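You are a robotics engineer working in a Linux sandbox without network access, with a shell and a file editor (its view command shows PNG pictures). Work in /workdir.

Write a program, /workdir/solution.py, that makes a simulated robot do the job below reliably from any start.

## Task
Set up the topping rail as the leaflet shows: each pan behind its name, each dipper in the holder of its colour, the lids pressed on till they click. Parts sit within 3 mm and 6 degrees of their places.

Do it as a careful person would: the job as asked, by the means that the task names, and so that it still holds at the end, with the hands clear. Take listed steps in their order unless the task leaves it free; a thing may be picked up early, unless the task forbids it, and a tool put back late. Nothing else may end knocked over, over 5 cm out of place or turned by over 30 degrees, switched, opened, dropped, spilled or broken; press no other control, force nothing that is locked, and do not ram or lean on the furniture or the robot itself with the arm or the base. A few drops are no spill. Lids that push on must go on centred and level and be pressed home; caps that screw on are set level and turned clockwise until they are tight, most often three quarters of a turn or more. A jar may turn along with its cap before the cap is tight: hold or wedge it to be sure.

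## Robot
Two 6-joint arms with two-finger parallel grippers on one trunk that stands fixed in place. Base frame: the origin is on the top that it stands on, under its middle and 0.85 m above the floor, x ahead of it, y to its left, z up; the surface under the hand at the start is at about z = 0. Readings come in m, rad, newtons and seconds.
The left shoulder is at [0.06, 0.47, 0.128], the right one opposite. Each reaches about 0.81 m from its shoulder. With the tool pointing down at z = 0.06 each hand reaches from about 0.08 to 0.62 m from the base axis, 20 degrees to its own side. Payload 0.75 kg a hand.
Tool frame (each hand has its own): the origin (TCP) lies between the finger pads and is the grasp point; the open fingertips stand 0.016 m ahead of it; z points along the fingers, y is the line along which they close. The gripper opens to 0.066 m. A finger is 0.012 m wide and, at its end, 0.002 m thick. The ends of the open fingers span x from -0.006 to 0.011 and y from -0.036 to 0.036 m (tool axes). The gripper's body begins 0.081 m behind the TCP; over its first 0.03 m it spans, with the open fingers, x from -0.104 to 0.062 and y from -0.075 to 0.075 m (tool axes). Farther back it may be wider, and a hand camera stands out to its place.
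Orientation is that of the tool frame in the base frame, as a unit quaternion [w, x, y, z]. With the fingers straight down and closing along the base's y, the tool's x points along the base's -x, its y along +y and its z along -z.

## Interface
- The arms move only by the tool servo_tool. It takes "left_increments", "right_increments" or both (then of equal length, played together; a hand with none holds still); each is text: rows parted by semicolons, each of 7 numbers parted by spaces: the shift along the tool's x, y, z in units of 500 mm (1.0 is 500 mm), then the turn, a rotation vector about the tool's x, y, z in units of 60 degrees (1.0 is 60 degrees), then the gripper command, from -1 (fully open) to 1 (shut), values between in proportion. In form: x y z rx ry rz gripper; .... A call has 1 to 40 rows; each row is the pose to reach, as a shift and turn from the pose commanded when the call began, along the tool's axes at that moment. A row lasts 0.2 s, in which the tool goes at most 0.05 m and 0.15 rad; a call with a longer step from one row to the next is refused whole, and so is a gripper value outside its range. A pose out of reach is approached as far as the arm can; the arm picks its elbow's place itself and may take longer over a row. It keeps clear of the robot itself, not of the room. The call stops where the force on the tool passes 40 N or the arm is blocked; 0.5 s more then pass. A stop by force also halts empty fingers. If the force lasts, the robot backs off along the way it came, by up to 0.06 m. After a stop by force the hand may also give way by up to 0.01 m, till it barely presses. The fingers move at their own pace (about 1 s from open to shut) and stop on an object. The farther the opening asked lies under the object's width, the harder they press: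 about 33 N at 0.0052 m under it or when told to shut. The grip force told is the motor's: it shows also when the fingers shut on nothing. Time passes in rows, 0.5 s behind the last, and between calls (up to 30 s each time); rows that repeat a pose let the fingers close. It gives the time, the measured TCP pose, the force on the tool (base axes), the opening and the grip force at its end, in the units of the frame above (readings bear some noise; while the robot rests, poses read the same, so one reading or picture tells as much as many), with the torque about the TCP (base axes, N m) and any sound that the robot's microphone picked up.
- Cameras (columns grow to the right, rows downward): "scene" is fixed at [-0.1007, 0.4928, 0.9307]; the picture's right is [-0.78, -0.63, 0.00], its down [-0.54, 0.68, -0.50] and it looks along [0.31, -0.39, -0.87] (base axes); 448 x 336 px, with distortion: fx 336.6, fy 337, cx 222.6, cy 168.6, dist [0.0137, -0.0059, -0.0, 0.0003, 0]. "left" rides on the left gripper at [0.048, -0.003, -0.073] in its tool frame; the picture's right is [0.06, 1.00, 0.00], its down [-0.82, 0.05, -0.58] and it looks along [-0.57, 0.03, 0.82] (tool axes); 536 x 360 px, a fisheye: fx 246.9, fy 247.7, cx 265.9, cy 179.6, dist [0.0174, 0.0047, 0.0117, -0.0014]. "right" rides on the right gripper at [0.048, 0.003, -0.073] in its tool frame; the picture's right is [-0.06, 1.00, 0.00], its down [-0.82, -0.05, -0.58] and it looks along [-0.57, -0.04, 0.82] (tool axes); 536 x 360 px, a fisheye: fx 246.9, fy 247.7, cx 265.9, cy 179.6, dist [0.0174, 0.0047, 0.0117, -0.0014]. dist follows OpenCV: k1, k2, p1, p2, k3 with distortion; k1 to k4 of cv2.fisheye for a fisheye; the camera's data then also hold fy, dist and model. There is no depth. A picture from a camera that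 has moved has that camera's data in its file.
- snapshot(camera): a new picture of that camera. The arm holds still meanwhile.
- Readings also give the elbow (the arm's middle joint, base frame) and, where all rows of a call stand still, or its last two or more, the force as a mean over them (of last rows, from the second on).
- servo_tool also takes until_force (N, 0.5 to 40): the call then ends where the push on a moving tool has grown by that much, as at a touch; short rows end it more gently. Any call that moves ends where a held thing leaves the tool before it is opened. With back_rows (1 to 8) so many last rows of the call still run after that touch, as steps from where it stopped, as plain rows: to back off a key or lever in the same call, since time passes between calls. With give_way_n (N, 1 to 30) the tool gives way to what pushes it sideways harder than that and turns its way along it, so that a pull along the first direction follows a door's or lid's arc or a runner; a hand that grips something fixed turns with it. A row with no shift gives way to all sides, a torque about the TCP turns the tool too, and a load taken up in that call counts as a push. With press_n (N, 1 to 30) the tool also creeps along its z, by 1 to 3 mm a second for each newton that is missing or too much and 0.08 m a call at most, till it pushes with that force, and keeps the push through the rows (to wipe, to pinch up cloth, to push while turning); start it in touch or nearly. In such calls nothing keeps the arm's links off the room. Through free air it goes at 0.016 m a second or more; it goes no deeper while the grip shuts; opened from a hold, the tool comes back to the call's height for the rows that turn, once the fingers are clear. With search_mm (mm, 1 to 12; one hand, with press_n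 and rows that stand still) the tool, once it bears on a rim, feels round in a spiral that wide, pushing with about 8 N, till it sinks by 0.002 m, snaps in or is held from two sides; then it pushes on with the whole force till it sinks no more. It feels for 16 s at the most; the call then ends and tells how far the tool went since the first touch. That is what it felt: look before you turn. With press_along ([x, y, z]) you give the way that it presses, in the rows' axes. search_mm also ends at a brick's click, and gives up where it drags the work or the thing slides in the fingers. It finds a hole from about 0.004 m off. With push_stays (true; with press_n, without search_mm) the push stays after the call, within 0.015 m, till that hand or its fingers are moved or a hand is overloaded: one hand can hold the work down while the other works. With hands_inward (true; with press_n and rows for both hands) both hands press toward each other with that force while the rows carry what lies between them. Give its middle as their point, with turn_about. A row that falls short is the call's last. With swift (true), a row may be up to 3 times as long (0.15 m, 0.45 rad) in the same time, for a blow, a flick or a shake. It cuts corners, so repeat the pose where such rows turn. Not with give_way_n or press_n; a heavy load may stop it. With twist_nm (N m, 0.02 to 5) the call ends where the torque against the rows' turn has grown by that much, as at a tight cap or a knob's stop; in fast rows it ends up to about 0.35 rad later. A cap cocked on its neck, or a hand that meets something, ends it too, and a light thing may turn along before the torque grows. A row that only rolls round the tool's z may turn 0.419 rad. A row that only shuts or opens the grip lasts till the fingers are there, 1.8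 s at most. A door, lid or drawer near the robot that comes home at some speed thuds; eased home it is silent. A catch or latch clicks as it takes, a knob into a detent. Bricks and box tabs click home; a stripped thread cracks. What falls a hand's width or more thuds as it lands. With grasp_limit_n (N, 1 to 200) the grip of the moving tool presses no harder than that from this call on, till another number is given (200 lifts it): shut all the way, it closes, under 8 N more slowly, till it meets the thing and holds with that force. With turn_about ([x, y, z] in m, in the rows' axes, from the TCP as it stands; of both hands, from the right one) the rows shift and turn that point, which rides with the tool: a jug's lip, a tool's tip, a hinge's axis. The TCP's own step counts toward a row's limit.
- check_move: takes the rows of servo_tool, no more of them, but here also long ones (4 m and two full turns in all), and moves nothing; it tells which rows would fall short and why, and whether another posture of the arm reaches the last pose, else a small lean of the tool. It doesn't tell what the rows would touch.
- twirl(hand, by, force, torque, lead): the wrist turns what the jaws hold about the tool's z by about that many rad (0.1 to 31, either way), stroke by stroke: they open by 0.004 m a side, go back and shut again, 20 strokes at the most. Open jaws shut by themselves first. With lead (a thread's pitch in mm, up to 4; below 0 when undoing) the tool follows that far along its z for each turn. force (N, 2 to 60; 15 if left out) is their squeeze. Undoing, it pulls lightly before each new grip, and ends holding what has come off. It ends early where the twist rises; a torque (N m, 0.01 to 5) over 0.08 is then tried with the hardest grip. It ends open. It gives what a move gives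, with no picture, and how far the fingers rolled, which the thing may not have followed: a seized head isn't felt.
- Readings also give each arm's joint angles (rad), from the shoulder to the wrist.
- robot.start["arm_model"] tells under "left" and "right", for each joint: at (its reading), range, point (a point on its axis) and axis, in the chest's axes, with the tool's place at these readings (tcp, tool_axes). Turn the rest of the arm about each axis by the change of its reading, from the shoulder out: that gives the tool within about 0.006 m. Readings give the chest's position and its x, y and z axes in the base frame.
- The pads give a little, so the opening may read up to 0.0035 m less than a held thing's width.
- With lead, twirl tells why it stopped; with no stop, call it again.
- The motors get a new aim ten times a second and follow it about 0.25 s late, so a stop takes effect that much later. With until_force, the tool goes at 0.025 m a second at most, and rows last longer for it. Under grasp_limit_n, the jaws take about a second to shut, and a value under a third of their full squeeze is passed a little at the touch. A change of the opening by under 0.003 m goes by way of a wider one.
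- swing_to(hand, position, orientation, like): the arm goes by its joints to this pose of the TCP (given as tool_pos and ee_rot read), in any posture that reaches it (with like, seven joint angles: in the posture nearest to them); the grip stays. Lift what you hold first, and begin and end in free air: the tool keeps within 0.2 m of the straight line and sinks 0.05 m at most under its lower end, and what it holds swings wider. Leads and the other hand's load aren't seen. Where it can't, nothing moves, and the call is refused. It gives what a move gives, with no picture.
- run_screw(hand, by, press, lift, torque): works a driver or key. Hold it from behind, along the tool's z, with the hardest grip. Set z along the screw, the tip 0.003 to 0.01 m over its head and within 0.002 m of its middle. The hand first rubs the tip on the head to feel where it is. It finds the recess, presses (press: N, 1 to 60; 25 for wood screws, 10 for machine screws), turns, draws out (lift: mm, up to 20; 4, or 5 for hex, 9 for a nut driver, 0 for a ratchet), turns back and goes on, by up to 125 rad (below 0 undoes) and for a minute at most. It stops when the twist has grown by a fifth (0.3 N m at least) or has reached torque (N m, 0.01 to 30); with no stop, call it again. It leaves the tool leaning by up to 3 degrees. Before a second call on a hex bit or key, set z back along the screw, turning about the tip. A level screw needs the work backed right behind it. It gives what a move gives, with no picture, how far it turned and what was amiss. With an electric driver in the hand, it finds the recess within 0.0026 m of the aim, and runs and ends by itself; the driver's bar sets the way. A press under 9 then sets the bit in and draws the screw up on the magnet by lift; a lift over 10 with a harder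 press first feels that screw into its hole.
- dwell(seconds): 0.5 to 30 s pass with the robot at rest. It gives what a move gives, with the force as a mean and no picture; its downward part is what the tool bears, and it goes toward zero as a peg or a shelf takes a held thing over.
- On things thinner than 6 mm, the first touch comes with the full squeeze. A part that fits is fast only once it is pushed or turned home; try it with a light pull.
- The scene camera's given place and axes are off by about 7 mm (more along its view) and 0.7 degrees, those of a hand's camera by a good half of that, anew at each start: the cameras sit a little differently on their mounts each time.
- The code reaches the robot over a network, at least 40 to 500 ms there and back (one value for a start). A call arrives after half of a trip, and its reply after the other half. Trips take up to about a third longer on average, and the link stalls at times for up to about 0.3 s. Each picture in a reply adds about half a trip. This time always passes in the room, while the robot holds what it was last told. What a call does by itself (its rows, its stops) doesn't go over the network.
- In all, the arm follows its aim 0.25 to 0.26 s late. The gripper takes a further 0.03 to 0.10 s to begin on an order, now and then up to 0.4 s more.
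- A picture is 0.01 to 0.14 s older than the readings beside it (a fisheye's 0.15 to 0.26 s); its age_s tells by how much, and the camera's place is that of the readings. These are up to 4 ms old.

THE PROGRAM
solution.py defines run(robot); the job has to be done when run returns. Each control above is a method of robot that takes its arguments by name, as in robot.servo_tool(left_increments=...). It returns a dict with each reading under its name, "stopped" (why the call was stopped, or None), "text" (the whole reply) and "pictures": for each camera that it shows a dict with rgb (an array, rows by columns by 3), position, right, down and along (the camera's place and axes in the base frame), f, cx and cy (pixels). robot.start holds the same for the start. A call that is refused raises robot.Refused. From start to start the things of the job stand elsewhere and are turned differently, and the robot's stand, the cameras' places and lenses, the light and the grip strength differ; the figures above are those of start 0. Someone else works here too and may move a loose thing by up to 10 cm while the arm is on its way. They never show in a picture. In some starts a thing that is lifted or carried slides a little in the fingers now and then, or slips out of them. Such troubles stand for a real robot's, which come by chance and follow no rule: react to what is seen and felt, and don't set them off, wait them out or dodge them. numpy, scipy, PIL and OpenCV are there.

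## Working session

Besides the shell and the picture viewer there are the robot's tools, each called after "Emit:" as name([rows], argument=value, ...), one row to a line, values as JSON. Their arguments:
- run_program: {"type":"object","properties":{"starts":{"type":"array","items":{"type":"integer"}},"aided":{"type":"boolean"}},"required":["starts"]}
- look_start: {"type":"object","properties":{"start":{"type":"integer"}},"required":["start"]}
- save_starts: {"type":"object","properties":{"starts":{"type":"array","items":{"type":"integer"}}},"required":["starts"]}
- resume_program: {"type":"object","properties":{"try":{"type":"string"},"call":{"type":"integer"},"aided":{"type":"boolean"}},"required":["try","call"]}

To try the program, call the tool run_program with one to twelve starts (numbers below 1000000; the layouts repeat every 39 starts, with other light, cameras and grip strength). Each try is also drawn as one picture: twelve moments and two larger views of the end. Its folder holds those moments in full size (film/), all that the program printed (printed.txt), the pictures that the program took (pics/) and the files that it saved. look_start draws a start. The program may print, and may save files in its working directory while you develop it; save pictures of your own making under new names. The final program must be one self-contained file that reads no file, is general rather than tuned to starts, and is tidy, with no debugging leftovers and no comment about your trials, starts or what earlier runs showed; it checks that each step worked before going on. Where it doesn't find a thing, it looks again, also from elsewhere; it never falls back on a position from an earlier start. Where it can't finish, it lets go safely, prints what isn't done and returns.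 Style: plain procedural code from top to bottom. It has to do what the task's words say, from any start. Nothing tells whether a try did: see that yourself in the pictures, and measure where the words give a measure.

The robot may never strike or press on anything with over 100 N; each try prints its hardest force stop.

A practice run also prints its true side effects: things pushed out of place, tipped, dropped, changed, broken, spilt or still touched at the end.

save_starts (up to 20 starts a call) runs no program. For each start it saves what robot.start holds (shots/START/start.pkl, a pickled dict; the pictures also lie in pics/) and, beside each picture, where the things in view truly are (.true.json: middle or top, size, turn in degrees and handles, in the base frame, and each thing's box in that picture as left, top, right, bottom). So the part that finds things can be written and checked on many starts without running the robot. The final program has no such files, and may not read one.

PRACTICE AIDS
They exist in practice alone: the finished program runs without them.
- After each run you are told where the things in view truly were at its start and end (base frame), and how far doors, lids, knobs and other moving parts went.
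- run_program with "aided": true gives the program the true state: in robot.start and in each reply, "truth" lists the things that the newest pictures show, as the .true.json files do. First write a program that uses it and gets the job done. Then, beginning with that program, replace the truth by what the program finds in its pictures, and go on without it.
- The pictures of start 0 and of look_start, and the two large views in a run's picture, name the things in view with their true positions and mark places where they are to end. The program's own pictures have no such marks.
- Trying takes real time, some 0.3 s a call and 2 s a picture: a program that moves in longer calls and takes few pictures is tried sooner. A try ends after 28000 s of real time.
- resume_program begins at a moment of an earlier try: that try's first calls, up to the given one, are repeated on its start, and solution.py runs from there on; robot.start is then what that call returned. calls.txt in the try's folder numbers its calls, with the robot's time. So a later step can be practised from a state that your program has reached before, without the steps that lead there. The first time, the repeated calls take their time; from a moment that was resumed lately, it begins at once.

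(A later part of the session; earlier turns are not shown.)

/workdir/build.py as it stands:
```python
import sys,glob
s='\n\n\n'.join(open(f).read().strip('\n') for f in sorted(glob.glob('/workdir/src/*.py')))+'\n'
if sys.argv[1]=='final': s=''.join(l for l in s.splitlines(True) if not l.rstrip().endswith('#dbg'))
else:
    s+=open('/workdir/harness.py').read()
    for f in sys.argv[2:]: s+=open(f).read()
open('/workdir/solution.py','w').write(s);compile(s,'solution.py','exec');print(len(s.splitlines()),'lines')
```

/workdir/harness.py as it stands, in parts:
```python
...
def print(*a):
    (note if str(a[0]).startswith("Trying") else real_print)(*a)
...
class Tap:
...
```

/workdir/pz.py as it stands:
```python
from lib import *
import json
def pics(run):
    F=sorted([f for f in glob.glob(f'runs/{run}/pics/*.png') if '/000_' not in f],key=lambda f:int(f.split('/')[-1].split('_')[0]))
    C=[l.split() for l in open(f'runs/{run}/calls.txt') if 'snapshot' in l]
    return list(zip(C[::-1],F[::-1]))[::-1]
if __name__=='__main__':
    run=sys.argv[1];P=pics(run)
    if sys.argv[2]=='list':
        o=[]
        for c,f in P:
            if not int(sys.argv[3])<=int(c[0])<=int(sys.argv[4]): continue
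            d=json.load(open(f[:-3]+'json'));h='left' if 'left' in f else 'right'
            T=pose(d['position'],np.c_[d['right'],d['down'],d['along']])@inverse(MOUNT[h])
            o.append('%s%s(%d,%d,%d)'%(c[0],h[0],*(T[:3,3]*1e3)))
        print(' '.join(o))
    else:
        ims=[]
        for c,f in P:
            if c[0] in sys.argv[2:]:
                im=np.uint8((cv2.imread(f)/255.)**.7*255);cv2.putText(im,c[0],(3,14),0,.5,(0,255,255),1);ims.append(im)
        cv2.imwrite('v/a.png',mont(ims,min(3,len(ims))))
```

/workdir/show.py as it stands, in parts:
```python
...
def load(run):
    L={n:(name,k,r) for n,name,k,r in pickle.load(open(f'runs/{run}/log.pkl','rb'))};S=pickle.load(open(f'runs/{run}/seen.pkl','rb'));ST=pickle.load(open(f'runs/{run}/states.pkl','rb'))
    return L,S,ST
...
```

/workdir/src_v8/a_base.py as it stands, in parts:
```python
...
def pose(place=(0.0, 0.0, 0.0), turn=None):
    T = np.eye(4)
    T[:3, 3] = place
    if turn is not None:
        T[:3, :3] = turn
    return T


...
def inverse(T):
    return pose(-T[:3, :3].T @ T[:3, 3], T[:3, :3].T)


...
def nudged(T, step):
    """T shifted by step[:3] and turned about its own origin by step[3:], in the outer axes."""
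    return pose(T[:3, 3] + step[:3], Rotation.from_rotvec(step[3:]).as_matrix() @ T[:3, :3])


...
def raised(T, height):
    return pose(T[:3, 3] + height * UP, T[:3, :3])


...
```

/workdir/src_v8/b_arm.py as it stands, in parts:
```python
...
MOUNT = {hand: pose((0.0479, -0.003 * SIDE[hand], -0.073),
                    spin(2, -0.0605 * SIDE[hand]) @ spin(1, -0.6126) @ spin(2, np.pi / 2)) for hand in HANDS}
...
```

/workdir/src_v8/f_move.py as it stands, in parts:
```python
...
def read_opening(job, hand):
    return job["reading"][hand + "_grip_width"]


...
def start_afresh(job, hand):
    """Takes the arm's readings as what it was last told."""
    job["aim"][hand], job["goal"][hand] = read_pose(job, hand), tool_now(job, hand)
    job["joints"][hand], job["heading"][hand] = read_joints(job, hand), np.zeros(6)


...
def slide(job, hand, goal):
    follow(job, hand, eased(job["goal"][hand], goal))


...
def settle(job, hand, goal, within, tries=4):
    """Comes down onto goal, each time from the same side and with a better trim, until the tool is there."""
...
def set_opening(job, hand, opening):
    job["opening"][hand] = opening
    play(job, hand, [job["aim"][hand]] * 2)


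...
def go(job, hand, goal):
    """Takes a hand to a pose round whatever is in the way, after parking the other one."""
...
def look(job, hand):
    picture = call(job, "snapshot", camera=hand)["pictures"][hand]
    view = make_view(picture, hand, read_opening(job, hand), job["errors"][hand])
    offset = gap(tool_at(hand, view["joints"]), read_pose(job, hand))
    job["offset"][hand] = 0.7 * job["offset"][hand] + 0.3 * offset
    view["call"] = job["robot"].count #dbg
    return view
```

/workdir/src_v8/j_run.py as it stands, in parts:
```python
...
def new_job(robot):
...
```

View /workdir/runs/036_start241/film.png

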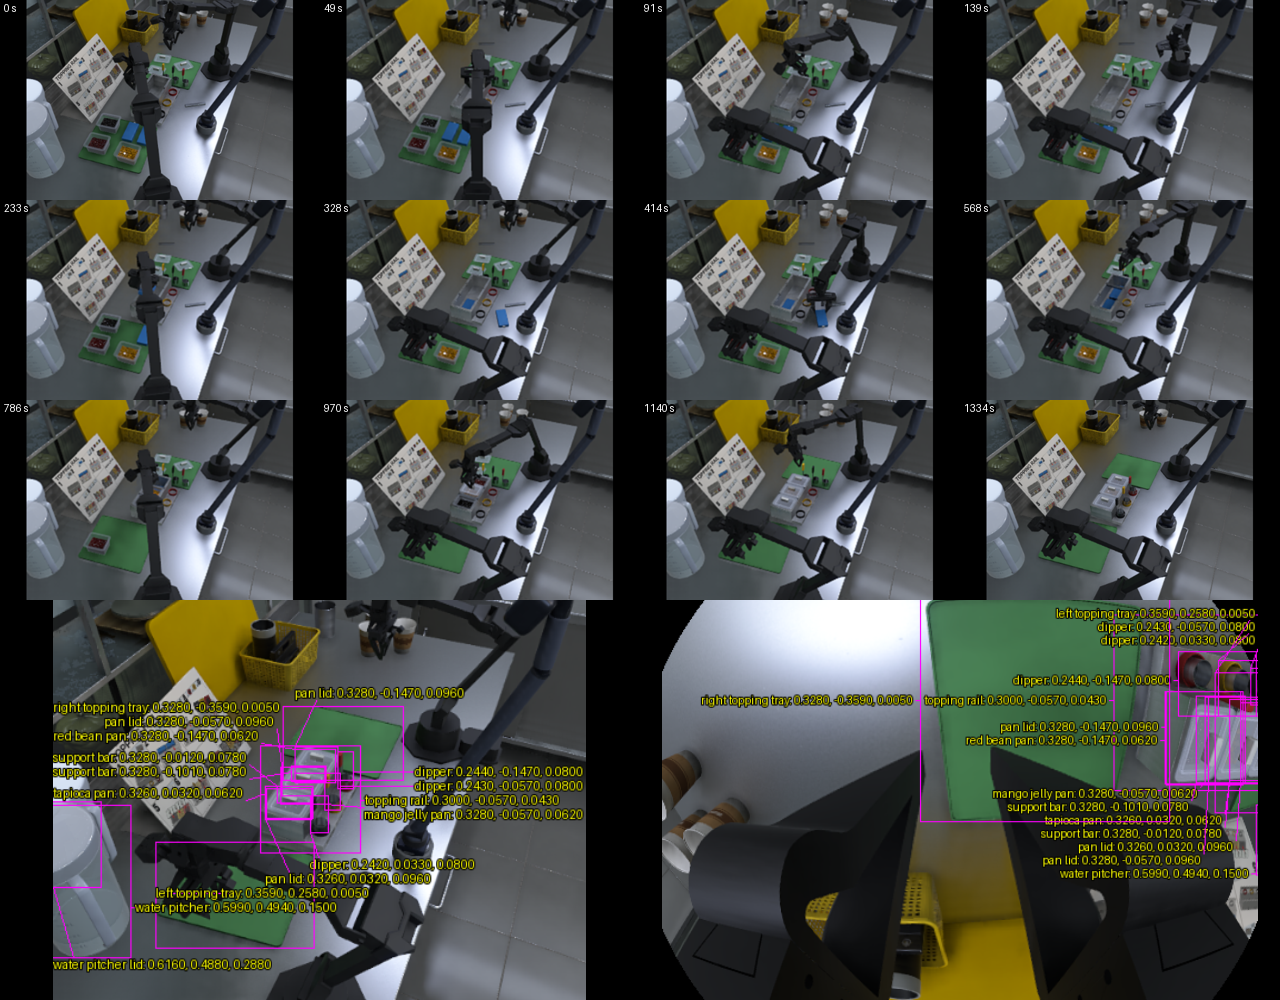

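```bash
cd /workdir; sed -n 70,80p src/c_shapes.py; grep -n "def dipper_shape" -A16 src/c_shapes.py; python pz.py 036_start233 list 380 520 | fold -w 200
```

```text
    grid = np.stack(np.meshgrid(*axes), -1).reshape(-1, 3)
    return grid[((grid == low) | (grid == high)).any(1)]


# The rail's frame: x runs along it from the black holder to the red one, y from the holders to the well.
RIM, FLOOR, LEDGE, WELL_Y, HOLDER_Y, POCKET_X, POCKET_FLOOR = 0.085, 0.006, 0.022, 0.0273, -0.0602, 0.045, 0.071
SLOT_X = {"black": -0.09, "yellow": 0.0, "red": 0.09}
PACK_X, PAN_SEAT, LID_SEAT = 0.0626, 0.0355, 0.0465
FLANGE, PLATE, GRIP_Y = 0.0525, 0.008, 0.0174


178:def dipper_shape(colour):
179-    grip = box(0.0076, 0.005, 0.0712, 0.1153, y=GRIP_Y)
180-    rows = [circle(0, 0, 0.0297, 0.0183, 1, 1), circle(0, 0, 0.0005, 0.0188, -1, 1, 1),
181-            box_edges(*grip, 0.0022, 0.003, 1)]
182-    rows += [line([x, GRIP_Y, 0.035], [x, GRIP_Y, 0.068]) for x in (-0.0064, 0.0064)]
183-    heights = (0.085, 0.105)
184-    on_grip = np.vstack([patch(0.003, 0.001, z, y=GRIP_Y, count=(3, 2)) for z in heights])
185-    around = np.vstack([circle(0, GRIP_Y, z, 0.025, n=8) for z in heights])
186-    return {"edges": np.vstack(rows),
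187-            "opaque": [box(0.006, 0.004, 0.073, 0.113, y=GRIP_Y), box(0.013, 0.013, 0, 0.027)],
188-            "solid": [box(0.019, 0.019, 0, 0.03), box(0.0095, 0.008, 0.03, 0.1153, y=GRIP_Y)],
189-            "marks": [("edge", circle(0, 0, 0.03, 0.0183), 0.8), (colour, on_grip, 0.7), (colour, around, -0.4)],
190-            "fallen": [fallen_dipper(colour)]}
191-
192-
193-SHAPES = {("rail", None): rail_shape(), ("leaflet", None): leaflet_shape(), ("pack", None): pack_shape(),
194-          ("bar", None): bar_shape(), ("lid", None): lid_shape(),
380r(134,1,112) 383r(385,-95,165) 388r(383,-93,102) 392r(383,-93,139) 394r(369,-119,176) 397r(364,-133,167) 399r(386,-120,188) 404r(406,-379,89) 407r(406,-379,61) 409r(407,-379,33) 412r(405,-379,87) 4
15r(378,-94,163) 421r(377,-93,121) 426r(376,-94,162) 429r(374,-97,230) 432r(346,-75,235) 435r(353,-107,237) 440r(404,-245,91) 445r(402,-243,64) 447r(402,-243,34) 450r(402,-243,86) 453r(378,-8,166) 460
r(377,-8,124) 466r(378,-8,168) 468r(411,-48,183) 471r(381,-54,189) 473r(368,-35,199) 479r(251,-426,88) 482r(250,-427,61) 484r(251,-425,33) 487r(250,-427,87) 490r(375,79,165) 494r(376,78,121) 498r(376,
77,120) 505r(375,78,161) 507r(378,24,234) 511r(330,62,203) 513r(338,58,182) 518r(189,-245,171)
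```

```bash
cd /workdir; export OMP_NUM_THREADS=1 OPENBLAS_NUM_THREADS=1; python pz.py 036_start233 429 468 471 473 511 513; timeout 200 python - <<'EOF'
import pickle,glob,collections
C=collections.Counter();ex={}
for f in sorted(glob.glob('runs/0[12]*_start*/log.pkl')):
    try: L=pickle.load(open(f,'rb'))
    except Exception: continue
    if not L or len(L[0])!=4: continue
    snaps=0
    for c,name,k,r in L:
        if 'snap' in str(r.get('heard','')): snaps+=1
        zs=sorted(round(t['centre'][2]*1e3) for t in r.get('truth') or [] if t['name']=='pan lid' and 0.09<t['centre'][2]<0.104)
        if zs and name=='snapshot':
            for z in zs: C[(z,'more lids than clicks' if len(zs)>snaps else 'all clicked')]+=1
print(sorted(C.items()))
EOF
```

```text
[((96, 'all clicked'), 6466), ((96, 'more lids than clicks'), 45), ((97, 'all clicked'), 25), ((98, 'all clicked'), 25), ((99, 'all clicked'), 12), ((100, 'all clicked'), 8), ((101, 'all clicked'), 2), ((102, 'all clicked'), 3), ((102, 'more lids than clicks'), 3), ((103, 'more lids than clicks'), 2)]
```

View /workdir/v/a.png

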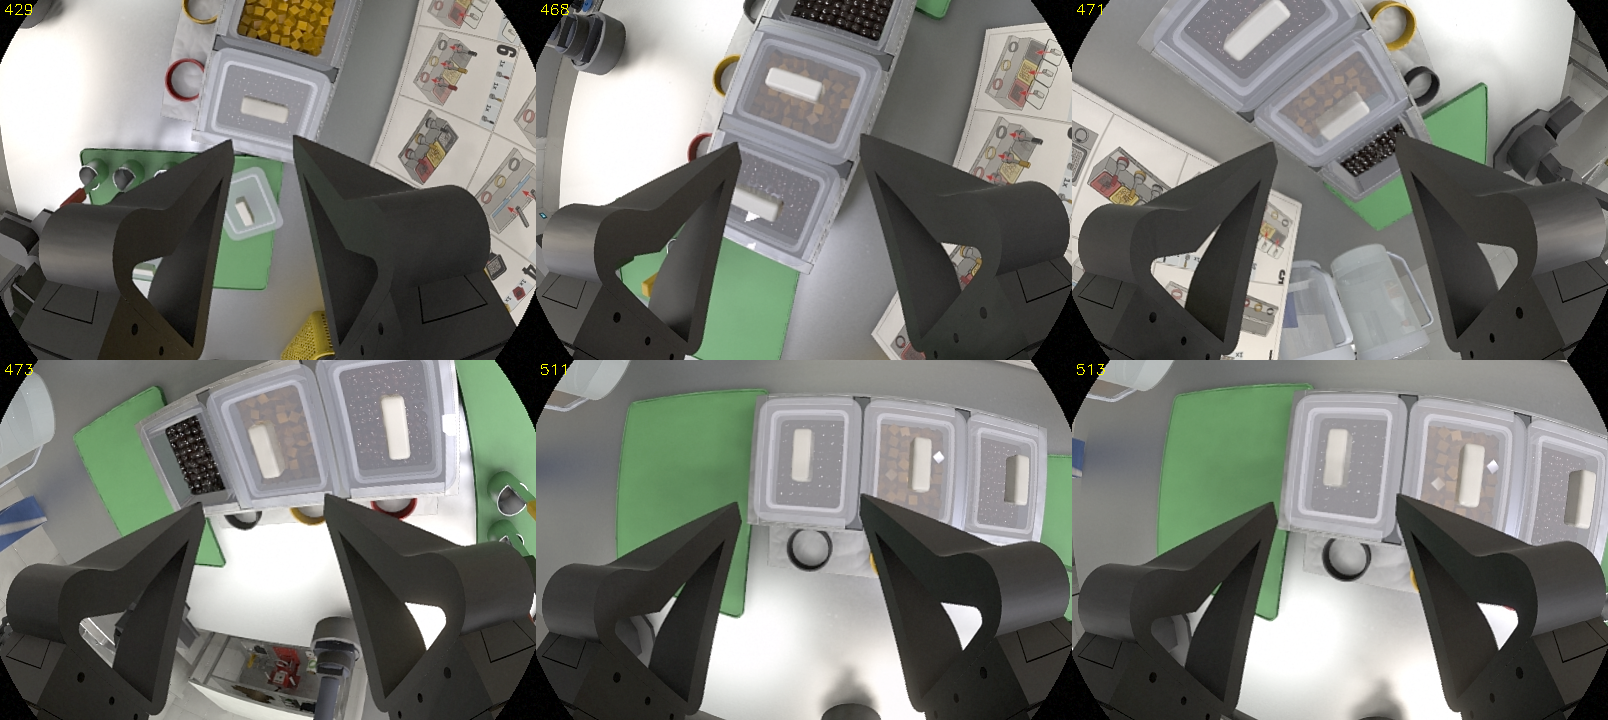

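```bash
cd /workdir; export OMP_NUM_THREADS=1 OPENBLAS_NUM_THREADS=1; sed -n 453,470p runs/036_start233/calls.txt | tr '\n' ';'; timeout 200 python - <<'EOF'
import pickle,glob,collections
for f in sorted(glob.glob('runs/0[12]*_start*/log.pkl')):
    try: L=pickle.load(open(f,'rb'))
    except Exception: continue
    if not L or len(L[0])!=4: continue
    hits=[(c,tuple(t['centre'][:2]),t['foot_top_z']) for c,name,k,r in L for t in r.get('truth') or [] if t['name']=='pan lid' and round(t['centre'][2]*1e3)==97 and name=='snapshot']
    if hits:
        print(f,len(hits),hits[0],hits[-1],'clicks at',[c for c,n,k,r in L if 'snap' in str(r.get('heard',''))],'last',L[-1][0])
    ft=collections.Counter(tuple(t['foot_top_z']) for c,name,k,r in L[-30:] for t in r.get('truth') or [] if t['name']=='pan lid')
    if 'start12' in f: print('   ',ft)
EOF
```

```text
453 1147.3 s snapshot;454 1150.8 s servo_tool;455 1153.6 s servo_tool;456 1156.2 s servo_tool;457 1159.1 s servo_tool;458 1161.9 s servo_tool;459 1164.7 s servo_tool;460 1165.0 s snapshot;461 1168.0 s servo_tool;462 1169.6 s servo_tool;463 1171.2 s servo_tool;464 1173.1 s servo_tool;465 1176.5 s servo_tool;466 1176.8 s snapshot;467 1179.2 s servo_tool;468 1179.5 s snapshot;469 1184.6 s servo_tool;470 1186.4 s servo_tool;runs/011_start4/log.pkl 1 (497, (0.369, 0.039), [0.082, 0.111]) (497, (0.369, 0.039), [0.082, 0.111]) clicks at [466, 492, 561] last 763
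runs/014_start4/log.pkl 1 (345, (0.369, 0.039), [0.083, 0.112]) (345, (0.369, 0.039), [0.083, 0.112]) clicks at [312, 343, 392] last 400
runs/019_start50/log.pkl 2 (407, (0.3, 0.031), [0.082, 0.111]) (443, (0.286, 0.121), [0.082, 0.111]) clicks at [364, 405, 441] last 588
runs/019_start53/log.pkl 2 (415, (0.409, -0.149), [0.082, 0.112]) (497, (0.421, 0.031), [0.082, 0.112]) clicks at [413, 450, 495] last 616
runs/020_start108/log.pkl 1 (435, (0.371, 0.049), [0.083, 0.112]) (435, (0.371, 0.049), [0.083, 0.112]) clicks at [395, 433, 489] last 597
runs/020_start79/log.pkl 1 (456, (0.416, -0.009), [0.083, 0.112]) (456, (0.416, -0.009), [0.083, 0.112]) clicks at [359, 410, 454] last 620
runs/020_start83/log.pkl 1 (436, (0.374, 0.04), [0.082, 0.113]) (436, (0.374, 0.04), [0.082, 0.113]) clicks at [379, 434, 498] last 662
    Counter({(0.082, 0.11): 90})
    Counter({(0.082, 0.11): 90})
runs/021_start125/log.pkl 1 (485, (0.34, -0.028), [0.083, 0.112]) (485, (0.34, -0.028), [0.083, 0.112]) clicks at [404, 446, 483] last 593
    Counter({(0.082, 0.11): 90})
    Counter({(0.006, 0.034): 90})
    Counter({(0.082, 0.11): 90})
runs/021_start132/log.pkl 1 (593, (0.375, -0.054), [0.082, 0.111]) (593, (0.375, -0.054), [0.082, 0.111]) clicks at [591, 630, 691] last 859
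runs/021_start134/log.pkl 1 (464, (0.351, 0.033), [0.082, 0.112]) (464, (0.351, 0.033), [0.082, 0.112]) clicks at [425, 462, 521] last 643
runs/021_start138/log.pkl 1 (393, (0.351, 0.046), [0.082, 0.111]) (393, (0.351, 0.046), [0.082, 0.111]) clicks at [353, 391, 433] last 554
runs/021_start139/log.pkl 1 (488, (0.367, 0.029), [0.082, 0.112]) (488, (0.367, 0.029), [0.082, 0.112]) clicks at [416, 452, 486] last 603
runs/021_start140/log.pkl 1 (382, (0.343, -0.04), [0.083, 0.111]) (382, (0.343, -0.04), [0.083, 0.111]) clicks at [380, 418, 457] last 572
    Counter({(0.082, 0.11): 90})
runs/023_start141/log.pkl 1 (437, (0.385, -0.156), [0.082, 0.111]) (437, (0.385, -0.156), [0.082, 0.111]) clicks at [435, 468, 506] last 612
runs/023_start143/log.pkl 1 (505, (0.368, 0.027), [0.082, 0.112]) (505, (0.368, 0.027), [0.082, 0.112]) clicks at [432, 468, 503] last 616
runs/023_start146/log.pkl 1 (384, (0.385, -0.057), [0.082, 0.111]) (384, (0.385, -0.057), [0.082, 0.111]) clicks at [382, 421, 479] last 676
runs/023_start148/log.pkl 1 (465, (0.389, -0.107), [0.083, 0.112]) (465, (0.389, -0.107), [0.083, 0.112]) clicks at [463, 498, 534] last 733
runs/023_start149/log.pkl 2 (404, (0.35, -0.112), [0.083, 0.111]) (480, (0.345, 0.069), [0.082, 0.111]) clicks at [402, 438, 478] last 603
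runs/023_start150/log.pkl 1 (572, (0.318, -0.021), [0.082, 0.111]) (572, (0.318, -0.021), [0.082, 0.111]) clicks at [504, 537, 570] last 687
runs/023_start152/log.pkl 1 (463, (0.37, 0.031), [0.082, 0.112]) (463, (0.37, 0.031), [0.082, 0.112]) clicks at [419, 461, 504] last 626
runs/023_start153/log.pkl 2 (427, (0.354, 0.031), [0.082, 0.111]) (463, (0.362, 0.122), [0.083, 0.112]) clicks at [393, 425, 461] last 594
```

```bash
cd /workdir; cmp solution.py final_v4.py && cat > solution.py <<'EOF'
def run(robot):
    print("heard:", robot.start.get("heard"), robot.start["right_force"])
EOF
cat > probe.py <<'EOF'
def run(robot):
    for t in robot.snapshot(camera="right")["truth"]:
        if "pan" in t["name"] or "bar" in t["name"]:
            print({k: v for k, v in t.items() if k not in ("box", "handles")})
EOF
cp probe.py solution.py
```

```text
(no output)
```

Emit:
resume_program(try="036_start233", call=513, aided=true)

```text
start 233: the program ran to its end; ended at 1286 s after 1 calls; force stops 0; side effects: none; picture: runs/037_start233/film.png
truly, at the start (base frame, m): topping rail middle [0.35, 0.0, 0.043], turned -89.0 degrees; tapioca pan middle [0.41, 0.228, 0.033], turned -92.0 degrees; dipper middle [0.227, -0.234, 0.064], turned -79.0 degrees; mango jelly pan middle [0.265, 0.378, 0.033], turned -96.0 degrees; dipper middle [0.288, -0.223, 0.064], turned -79.0 degrees; red bean pan middle [0.419, 0.357, 0.033], turned -93.0 degrees; dipper middle [0.166, -0.246, 0.064], turned -79.0 degrees; ice pack middle [0.295, 0.241, 0.017], turned -94.0 degrees; support bar middle [0.127, -0.303, 0.007], turned -171.0 degrees; ice pack middle [0.144, 0.041, 0.011], turned -143.0 degrees; support bar middle [0.169, -0.05, 0.007], turned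 -103.0 degrees; pan lid middle [0.397, -0.246, 0.02], turned -144.0 degrees; pan lid middle [0.403, -0.379, 0.02], turned -79.0 degrees; pan lid middle [0.249, -0.416, 0.02], turned -79.0 degrees; right topping tray middle [0.303, -0.325, 0.005], turned -79.0 degrees; left topping tray middle [0.335, 0.303, 0.005], turned -94.0 degrees
truly, at the end (base frame, m): topping rail middle [0.35, 0.0, 0.043], turned -89.0 degrees; tapioca pan middle [0.375, 0.089, 0.062], turned 90.0 degrees; dipper middle [0.227, -0.234, 0.064], turned -79.0 degrees; mango jelly pan middle [0.376, -0.001, 0.062], turned 91.0 degrees; dipper middle [0.288, -0.223, 0.064], turned -79.0 degrees; red bean pan middle [0.378, -0.091, 0.062], turned 91.0 degrees; dipper middle [0.166, -0.246, 0.064], turned -79.0 degrees; ice pack middle [0.377, 0.061, 0.017], turned -89.0 degrees; support bar middle [0.378, -0.045, 0.078], turned -89.0 degrees; ice pack middle [0.378, -0.064, 0.017], turned -89.0 degrees; support bar middle [0.377, 0.045, 0.078], turned -89.0 degrees; pan lid middle [0.376, -0.001, 0.097], turned 90.0 degrees; pan lid middle [0.378, -0.091, 0.096], turned 91.0 degrees; pan lid middle [0.375, 0.089, 0.096], turned -89.0 degrees; left topping tray middle [0.335, 0.303, 0.005], turned -94.0 degrees; topping rail leaflet middle [0.645, -0.025, 0.133], turned -87.0 degrees
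truly, parts that move: coffee scale tare key slides from 0 (shut) to 2 (open) mm: -0 at the start, -0 to -0 on the way, -0 at the end; middle bench drawer slides from 0 (shut) to 340 (open) mm: 0 at the start, 0 to 0 on the way, 0 at the end
{'name': 'tapioca pan', 'centre': [0.375, 0.089, 0.062], 'size': [0.088, 0.108, 0.053], 'yaw': 90.0, 'tilt': 0, 'foot_top_z': [0.035, 0.088]}
{'name': 'mango jelly pan', 'centre': [0.376, -0.001, 0.062], 'size': [0.088, 0.108, 0.053], 'yaw': 91.0, 'tilt': 0, 'foot_top_z': [0.035, 0.088]}
{'name': 'red bean pan', 'centre': [0.378, -0.091, 0.062], 'size': [0.088, 0.108, 0.053], 'yaw': 91.0, 'tilt': 0, 'foot_top_z': [0.035, 0.088]}
{'name': 'support bar', 'centre': [0.378, -0.045, 0.078], 'size': [0.014, 0.114, 0.014], 'yaw': -89.0, 'tilt': 0, 'foot_top_z': [0.071, 0.085]}
{'name': 'support bar', 'centre': [0.377, 0.045, 0.078], 'size': [0.014, 0.114, 0.014], 'yaw': -89.0, 'tilt': 0, 'foot_top_z': [0.071, 0.085]}
{'name': 'pan lid', 'centre': [0.376, -0.001, 0.097], 'size': [0.088, 0.108, 0.028], 'yaw': 90.0, 'tilt': 0, 'foot_top_z': [0.083, 0.111]}
{'name': 'pan lid', 'centre': [0.378, -0.091, 0.096], 'size': [0.088, 0.108, 0.028], 'yaw': 91.0, 'tilt': 0, 'foot_top_z': [0.082, 0.11]}
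{'name': 'pan lid', 'centre': [0.375, 0.089, 0.096], 'size': [0.088, 0.108, 0.028], 'yaw': -89.0, 'tilt': 0, 'foot_top_z': [0.082, 0.11]}
```

```bash
cd /workdir; cp final_v4.py solution.py
```

```text
(no output)
```

```bash
cd /workdir; export OMP_NUM_THREADS=1 OPENBLAS_NUM_THREADS=1; timeout 200 python - <<'EOF'
import pickle,glob,collections
H=collections.Counter();n=0
for f in sorted(glob.glob('runs/0[12]*_start*/log.pkl')):
    try: L=pickle.load(open(f,'rb'))
    except Exception: continue
    if not L or len(L[0])!=4: continue
    for i,(c,name,k,r) in enumerate(L):
        if r.get('heard'): H[str(r['heard'])[:70]]+=1
        if 'snap' in str(r.get('heard','')) and '023_' in f and n<9:
            n+=1;h='left' if 'left_increments' in k else 'right';p=r[h+'_tool_pos'];o=[]
            for cc,nn,kk,rr in L[i-3:i+5]:
                ls=[t for t in rr.get('truth') or [] if t['name']=='pan lid' and abs(t['centre'][0]-p[0])+abs(t['centre'][1]-p[1])<0.04]
                o.append('%s%s z%s F%s tcp%s'%(nn[:2],'*' if 'snap' in str(rr.get('heard','')) else '',[round(x*1e3) for x in ls[0]['foot_top_z']] if ls else '-',rr.get(h+'_force',[0,0,'-'])[2],round(rr[h+'_tool_pos'][2]*1e3,1) if h+'_tool_pos' in rr else ''))
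            print(f[5:17],' | '.join(o))
print(H)
EOF
grep -h -B1 -A1 "RETRY lid" runs/0[12]*/notes.txt | cut -c1-150 | head -20
python - <<'EOF'
import sys;sys.argv=['x']
from pz import *
P=dict((c[0],f) for c,f in pics('036_start233'))
for n in ('460','466','513'):
    d=json.load(open(P[n][:-3]+'json'));T=pose(d['position'],np.c_[d['right'],d['down'],d['along']])@inverse(MOUNT['right']);print(n,np.round(T,5).tolist())
EOF
```

```text
023_start141 se z[95, 124] F3.2 tcp121.8 | sn z[95, 124] F- tcp | se z[83, 111] F5.6 tcp109.4 | se* z[82, 110] F13.5 tcp108.4 | se z[82, 111] F-7.7 tcp108.7 | sn z[82, 111] F- tcp | se z[82, 110] F-6.3 tcp109.3 | se z[82, 110] F-5.8 tcp161.1
023_start141 se z[96, 125] F1.3 tcp122.3 | sn z[96, 125] F- tcp | se z[85, 115] F4.4 tcp111.7 | se* z[82, 111] F8.9 tcp108.2 | se z[85, 114] F-6.3 tcp111.3 | sn z[85, 114] F- tcp | se z[82, 110] F1.5 tcp111.7 | se z[82, 110] F-5.7 tcp162.1
023_start141 se z[96, 124] F3.6 tcp121.3 | sn z[96, 124] F- tcp | se z[83, 111] F4.9 tcp108.2 | se* z[82, 110] F10.5 tcp107.4 | se z[83, 112] F0.0 tcp109.1 | sn z[83, 112] F- tcp | se z[82, 110] F-4.1 tcp109.1 | se z[82, 110] F-6.1 tcp158.2
023_start142 se z[96, 125] F4.2 tcp122.8 | se z[95, 124] F5.2 tcp121.9 | sn z[95, 124] F- tcp | se* z[82, 110] F8.5 tcp108.4 | se z[82, 110] F7.9 tcp108.4 | sn z[82, 110] F- tcp | se z[82, 110] F3.1 tcp108.2 | se z[82, 110] F-6.2 tcp159.0
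023_start142 se z[133, 162] F5.0 tcp161.3 | se z[95, 123] F2.6 tcp122.9 | sn z[95, 123] F- tcp | se* z[82, 110] F4.5 tcp110.1 | se z[82, 110] F5.9 tcp110.0 | sn z[82, 110] F- tcp | se z[82, 110] F1.6 tcp109.8 | se z[82, 110] F-7.3 tcp161.1
023_start142 se z[94, 124] F1.1 tcp116.1 | sn z[94, 124] F- tcp | se z[83, 113] F4.1 tcp105.1 | se* z[82, 110] F8.7 tcp102.9 | se z[83, 112] F-5.6 tcp104.5 | sn z[83, 112] F- tcp | se z[82, 110] F-4.9 tcp105.0 | se z[82, 110] F-5.3 tcp156.3
023_start143 se z[93, 121] F4.2 tcp121.3 | se z[94, 122] F5.2 tcp122.7 | sn z[94, 122] F- tcp | se* z[82, 110] F7.0 tcp110.5 | se z[82, 110] F7.2 tcp110.5 | sn z[82, 110] F- tcp | se z[82, 110] F2.2 tcp108.9 | se z[82, 110] F-4.8 tcp162.1
023_start143 se z[93, 122] F1.2 tcp117.3 | sn z[93, 122] F- tcp | se z[83, 112] F3.1 tcp107.4 | se* z[82, 110] F8.0 tcp106.0 | se z[85, 113] F-1.5 tcp109.2 | sn z[85, 113] F- tcp | se z[82, 110] F-2.8 tcp109.5 | se z[82, 110] F-3.6 tcp161.6
023_start143 se z[95, 124] F4.1 tcp118.9 | sn z[95, 124] F- tcp | se z[82, 111] F4.8 tcp106.4 | se* z[82, 110] F9.9 tcp105.3 | se z[82, 111] F-5.0 tcp106.4 | sn z[82, 112] F- tcp | se z[82, 110] F-4.9 tcp107.8 | se z[82, 110] F-3.9 tcp156.9
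Counter({'snap': 114, 'pop': 1, 'thud': 1})
press [ -2.2  -1.8  -2.5 -28.8  25.6  -5.8] [-1.1, 1.5, 23.7] 
RETRY lid 400
  went 402 [ 0.3  0.4 -5.6 -7.   6.   0.2]
--
press [ -3.4  -2.   -3.9 -38.9  32.8 -16.8] [-0.5, -2.3, 20.0] 
RETRY lid 423
  went 425 [-3.   2.  -4.  -4.4 11.9  4.8]
--
press [ -1.6  -2.1  -4.  -41.8  21.1   1. ] [1.9, 2.0, 17.2] 
RETRY lid 510
  went 512 [-0.6  1.9 -6.6 -5.6  5.1  7.4]
460 [[0.00374, 0.99996, 0.00014, 0.37793], [0.98271, -0.00369, 0.18529, -0.00883], [0.18524, -0.0006, -0.9827, 0.12499], [0.0, 0.0, 0.0, 1.0]]
466 [[0.01305, 0.99982, 0.00275, 0.37818], [0.98159, -0.01327, 0.19032, -0.00888], [0.19026, 0.0001, -0.98172, 0.16842], [0.0, 0.0, 0.0, 1.0]]
513 [[0.89711, 0.16064, 0.41151, 0.33849], [0.04097, -0.95778, 0.28456, 0.05878], [0.43985, -0.23834, -0.86577, 0.18234], [0.0, 0.0, 0.0, 1.0]]
```

```bash
cd /workdir; export OMP_NUM_THREADS=1 OPENBLAS_NUM_THREADS=1; timeout 200 python - <<'EOF'
import pickle,glob,collections
for f in sorted(glob.glob('runs/0*_start*/log.pkl')):
    try: L=pickle.load(open(f,'rb'))
    except Exception: continue
    if not L or len(L[0])!=4: continue
    for i,(c,name,k,r) in enumerate(L):
        if 'pop' in str(r.get('heard','')):
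            h='left' if 'left_increments' in k else 'right';p=r[h+'_tool_pos'];print(f,c)
            for cc,nn,kk,rr in L[i-6:i+5]:
                ls=[t for t in rr.get('truth') or [] if t['name']=='pan lid' and abs(t['centre'][0]-p[0])+abs(t['centre'][1]-p[1])<0.04]
                print('  ',cc,nn[:2],rr.get('heard',''),[round(x*1e3) for x in ls[0]['foot_top_z']] if ls else '-',rr.get(h+'_force'),rr.get(h+'_tool_pos'),rr.get(h+'_grip_width'))
            print([l for l in r['text'].splitlines() if 'pop' in l])
EOF
cat > probe2.py <<'EOF'

def run(robot):
    tap = Tap(robot, 513); job = new_job(tap); hand = "right"
    look(job, hand)
    for k in range(8): look(job, hand) if k < 3 else None
    job["reading"].update(tap.dwell(seconds=0.5))
    start_afresh(job, hand)
    T = np.array([[0.00374, 0.99996, 0.00014, 0.37793], [0.98271, -0.00369, 0.18529, -0.00883], [0.18524, -0.0006, -0.9827, 0.12499], [0.0, 0.0, 0.0, 1.0]])
    T = nudged(pose(T[:3, 3], Rotation.from_matrix(T[:3, :3]).as_matrix()), np.zeros(6))
    def show(tag):
        look(job, hand)
        print(tag, job["heard"], read_opening(job, hand), job["reading"]["right_force"], [(t["name"][:5], t["foot_top_z"]) for t in tap.log[-1][3]["truth"] if "pan" in t["name"] and abs(t["centre"][1]) < 0.02])
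    go(job, hand, raised(T, 0.04)); set_opening(job, hand, 0.031)
    settle(job, hand, T, 0.001); slide(job, hand, raised(T, -0.013)); show("down")
    set_opening(job, hand, 0.0); show("shut")
    slide(job, hand, raised(T, -0.003)); show("lifted")
    slide(job, hand, raised(T, -0.013)); show("back")
    slide(job, hand, raised(T, -0.018)); show("pressed")
EOF
python build.py dev probe2.py
```

```text
runs/027_start178/log.pkl 140
   134 sn  - None None None
   135 se  - [1.5, 0.7, 4.7] [0.4163, 0.4758, 0.0257] 0.0659
   136 sn  - None None None
   137 se  - [4.5, 1.0, 6.3] [0.4165, 0.4755, 0.0254] 0.0533
   138 se  - [2.6, -0.7, -8.9] [0.4178, 0.4759, 0.0825] 0.0533
   139 sn  - None None None
   140 se pop - [-12.7, 10.2, -7.1] [0.436, 0.0984, 0.1774] 0.0533
   141 se  - [12.1, -16.2, 4.5] [0.3638, -0.0215, 0.1721] 0.0533
   142 sn  - None None None
   143 se  - [16.5, -22.2, 4.1] [0.3662, -0.0198, 0.1686] 0.0533
   144 se  - [14.0, -18.8, -1.7] [0.3665, -0.0207, 0.0736] 0.0533
['heard: pop']
2182 lines
```

Emit:
resume_program(try="036_start233", call=513, aided=true)

```text
start 233: the program crashed; ended at 1289 s after 5 calls; force stops 0; side effects: none; picture: runs/038_start233/film.png
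truly, at the start (base frame, m): topping rail middle [0.35, 0.0, 0.043], turned -89.0 degrees; tapioca pan middle [0.41, 0.228, 0.033], turned -92.0 degrees; dipper middle [0.227, -0.234, 0.064], turned -79.0 degrees; mango jelly pan middle [0.265, 0.378, 0.033], turned -96.0 degrees; dipper middle [0.288, -0.223, 0.064], turned -79.0 degrees; red bean pan middle [0.419, 0.357, 0.033], turned -93.0 degrees; dipper middle [0.166, -0.246, 0.064], turned -79.0 degrees; ice pack middle [0.295, 0.241, 0.017], turned -94.0 degrees; support bar middle [0.127, -0.303, 0.007], turned -171.0 degrees; ice pack middle [0.144, 0.041, 0.011], turned -143.0 degrees; support bar middle [0.169, -0.05, 0.007], turned -103.0 degrees; pan lid middle [0.397, -0.246, 0.02], turned -144.0 degrees; pan lid middle [0.403, -0.379, 0.02], turned -79.0 degrees; pan lid middle [0.249, -0.416, 0.02], turned -79.0 degrees; right topping tray middle [0.303, -0.325, 0.005], turned -79.0 degrees; left topping tray middle [0.335, 0.303, 0.005], turned -94.0 degrees
truly, at the end (base frame, m): topping rail middle [0.35, 0.0, 0.043], turned -89.0 degrees; tapioca pan middle [0.375, 0.089, 0.062], turned 90.0 degrees; dipper middle [0.227, -0.234, 0.064], turned -79.0 degrees; mango jelly pan middle [0.376, -0.001, 0.062], turned 91.0 degrees; dipper middle [0.288, -0.223, 0.064], turned -79.0 degrees; red bean pan middle [0.378, -0.091, 0.062], turned 91.0 degrees; dipper middle [0.166, -0.246, 0.064], turned -79.0 degrees; ice pack middle [0.377, 0.061, 0.017], turned -89.0 degrees; support bar middle [0.378, -0.045, 0.078], turned -89.0 degrees; ice pack middle [0.378, -0.064, 0.017], turned -89.0 degrees; support bar middle [0.377, 0.045, 0.078], turned -89.0 degrees; pan lid middle [0.376, -0.001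, 0.097], turned 90.0 degrees; pan lid middle [0.378, -0.091, 0.096], turned 91.0 degrees; pan lid middle [0.375, 0.089, 0.096], turned -89.0 degrees; left topping tray middle [0.335, 0.303, 0.005], turned -94.0 degrees; topping rail leaflet middle [0.645, -0.025, 0.133], turned -87.0 degrees
Traceback (most recent call last):
  File "solution.py", line 2177, in run
    go(job, hand, raised(T, 0.04)); set_opening(job, hand, 0.031)
    ~~^^^^^^^^^^^^^^^^^^^^^^^^^^^^
  File "solution.py", line 928, in go
    park(job, OTHER[hand])
    ~~~~^^^^^^^^^^^^^^^^^^
  File "solution.py", line 922, in park
    go(job, hand, PARKED[hand])
    ~~^^^^^^^^^^^^^^^^^^^^^^^^^
  File "solution.py", line 931, in go
    way = find_way(job, hand, job["goal"][hand], goal, obstacles(job, hand, held), read_opening(job, hand), load)
  File "solution.py", line 746, in find_way
    straightest = min(0.55, elbow(start) - 0.1, elbow(goal) - 0.1)
                            ~~~~~^^^^^^^
  File "solution.py", line 743, in elbow
    return motor_joints(hand, T, job["errors"][hand])[2]
           ~~~~~~~~~~~~^^^^^^^^^^^^^^^^^^^^^^^^^^^^^^
  File "solution.py", line 138, in motor_joints
    return joints_at(hand, inverse(footing(hand, errors)) @ T) - errors[:6]
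                           ~~~~~~~~~~~~~~~~~~~~~~~~~~~~~~~^~~
ValueError: matmul: Input operand 1 has a mismatch in its core dimension 0, with gufunc signature (n?,k),(k,m?)->(n?,m?) (size 6 is different from 4)
```

```bash
cd /workdir; cp final_v4.py solution.py
```

```text
(no output)
```

```bash
cd /workdir; sed -i 's/    start_afresh(job, hand)/    start_afresh(job, hand); job["goal"]["left"] = PARKED["left"]/' probe2.py; python build.py dev probe2.py
```

```text
2182 lines
```

Emit:
resume_program(try="036_start233", call=513, aided=true)

```text
start 233: the program ran to its end; ended at 1322 s after 21 calls; force stops 0; side effects: tr lid0 is still touched; picture: runs/039_start233/film.png
truly, at the start (base frame, m): topping rail middle [0.35, 0.0, 0.043], turned -89.0 degrees; tapioca pan middle [0.41, 0.228, 0.033], turned -92.0 degrees; dipper middle [0.227, -0.234, 0.064], turned -79.0 degrees; mango jelly pan middle [0.265, 0.378, 0.033], turned -96.0 degrees; dipper middle [0.288, -0.223, 0.064], turned -79.0 degrees; red bean pan middle [0.419, 0.357, 0.033], turned -93.0 degrees; dipper middle [0.166, -0.246, 0.064], turned -79.0 degrees; ice pack middle [0.295, 0.241, 0.017], turned -94.0 degrees; support bar middle [0.127, -0.303, 0.007], turned -171.0 degrees; ice pack middle [0.144, 0.041, 0.011], turned -143.0 degrees; support bar middle [0.169, -0.05, 0.007], turned -103.0 degrees; pan lid middle [0.397, -0.246, 0.02], turned -144.0 degrees; pan lid middle [0.403, -0.379, 0.02], turned -79.0 degrees; pan lid middle [0.249, -0.416, 0.02], turned -79.0 degrees; right topping tray middle [0.303, -0.325, 0.005], turned -79.0 degrees; left topping tray middle [0.335, 0.303, 0.005], turned -94.0 degrees
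truly, at the end (base frame, m): topping rail middle [0.35, 0.0, 0.043], turned -89.0 degrees; tapioca pan middle [0.375, 0.09, 0.062], turned 90.0 degrees; dipper middle [0.227, -0.234, 0.064], turned -79.0 degrees; mango jelly pan middle [0.379, 0.001, 0.062], turned 91.0 degrees; dipper middle [0.288, -0.223, 0.064], turned -79.0 degrees; red bean pan middle [0.378, -0.091, 0.062], turned 91.0 degrees; dipper middle [0.166, -0.246, 0.064], turned -79.0 degrees; ice pack middle [0.377, 0.061, 0.017], turned -89.0 degrees; support bar middle [0.378, -0.045, 0.078], turned -89.0 degrees; support bar middle [0.377, 0.045, 0.078], turned -89.0 degrees; pan lid middle [0.379, 0.002, 0.096], turned 90.0 degrees; pan lid middle [0.378, -0.091, 0.096], turned 91.0 degrees; pan lid middle [0.375, 0.09, 0.096], turned -89.0 degrees; topping rail leaflet middle [0.645, -0.025, 0.133], turned -87.0 degrees; left topping tray middle [0.335, 0.303, 0.005], turned -94.0 degrees; right topping tray middle [0.303, -0.325, 0.005], turned -79.0 degrees
down snap 0.0311 [4.5, 5.5, 14.8] [('mango', [0.035, 0.088]), ('pan l', [0.082, 0.11])]
shut snap 0.0 [-0.9, 1.4, 11.7] [('mango', [0.035, 0.088]), ('pan l', [0.082, 0.11])]
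lifted snap 0.0 [2.1, 4.2, 0.8] [('mango', [0.035, 0.088]), ('pan l', [0.082, 0.11])]
back snap 0.0 [-5.2, -8.1, 9.1] [('mango', [0.035, 0.088]), ('pan l', [0.082, 0.11])]
pressed snap 0.0 [2.0, 1.3, 17.8] [('mango', [0.035, 0.088]), ('pan l', [0.082, 0.11])]
```

```bash
cd /workdir; cp final_v4.py solution.py
```

```text
(no output)
```

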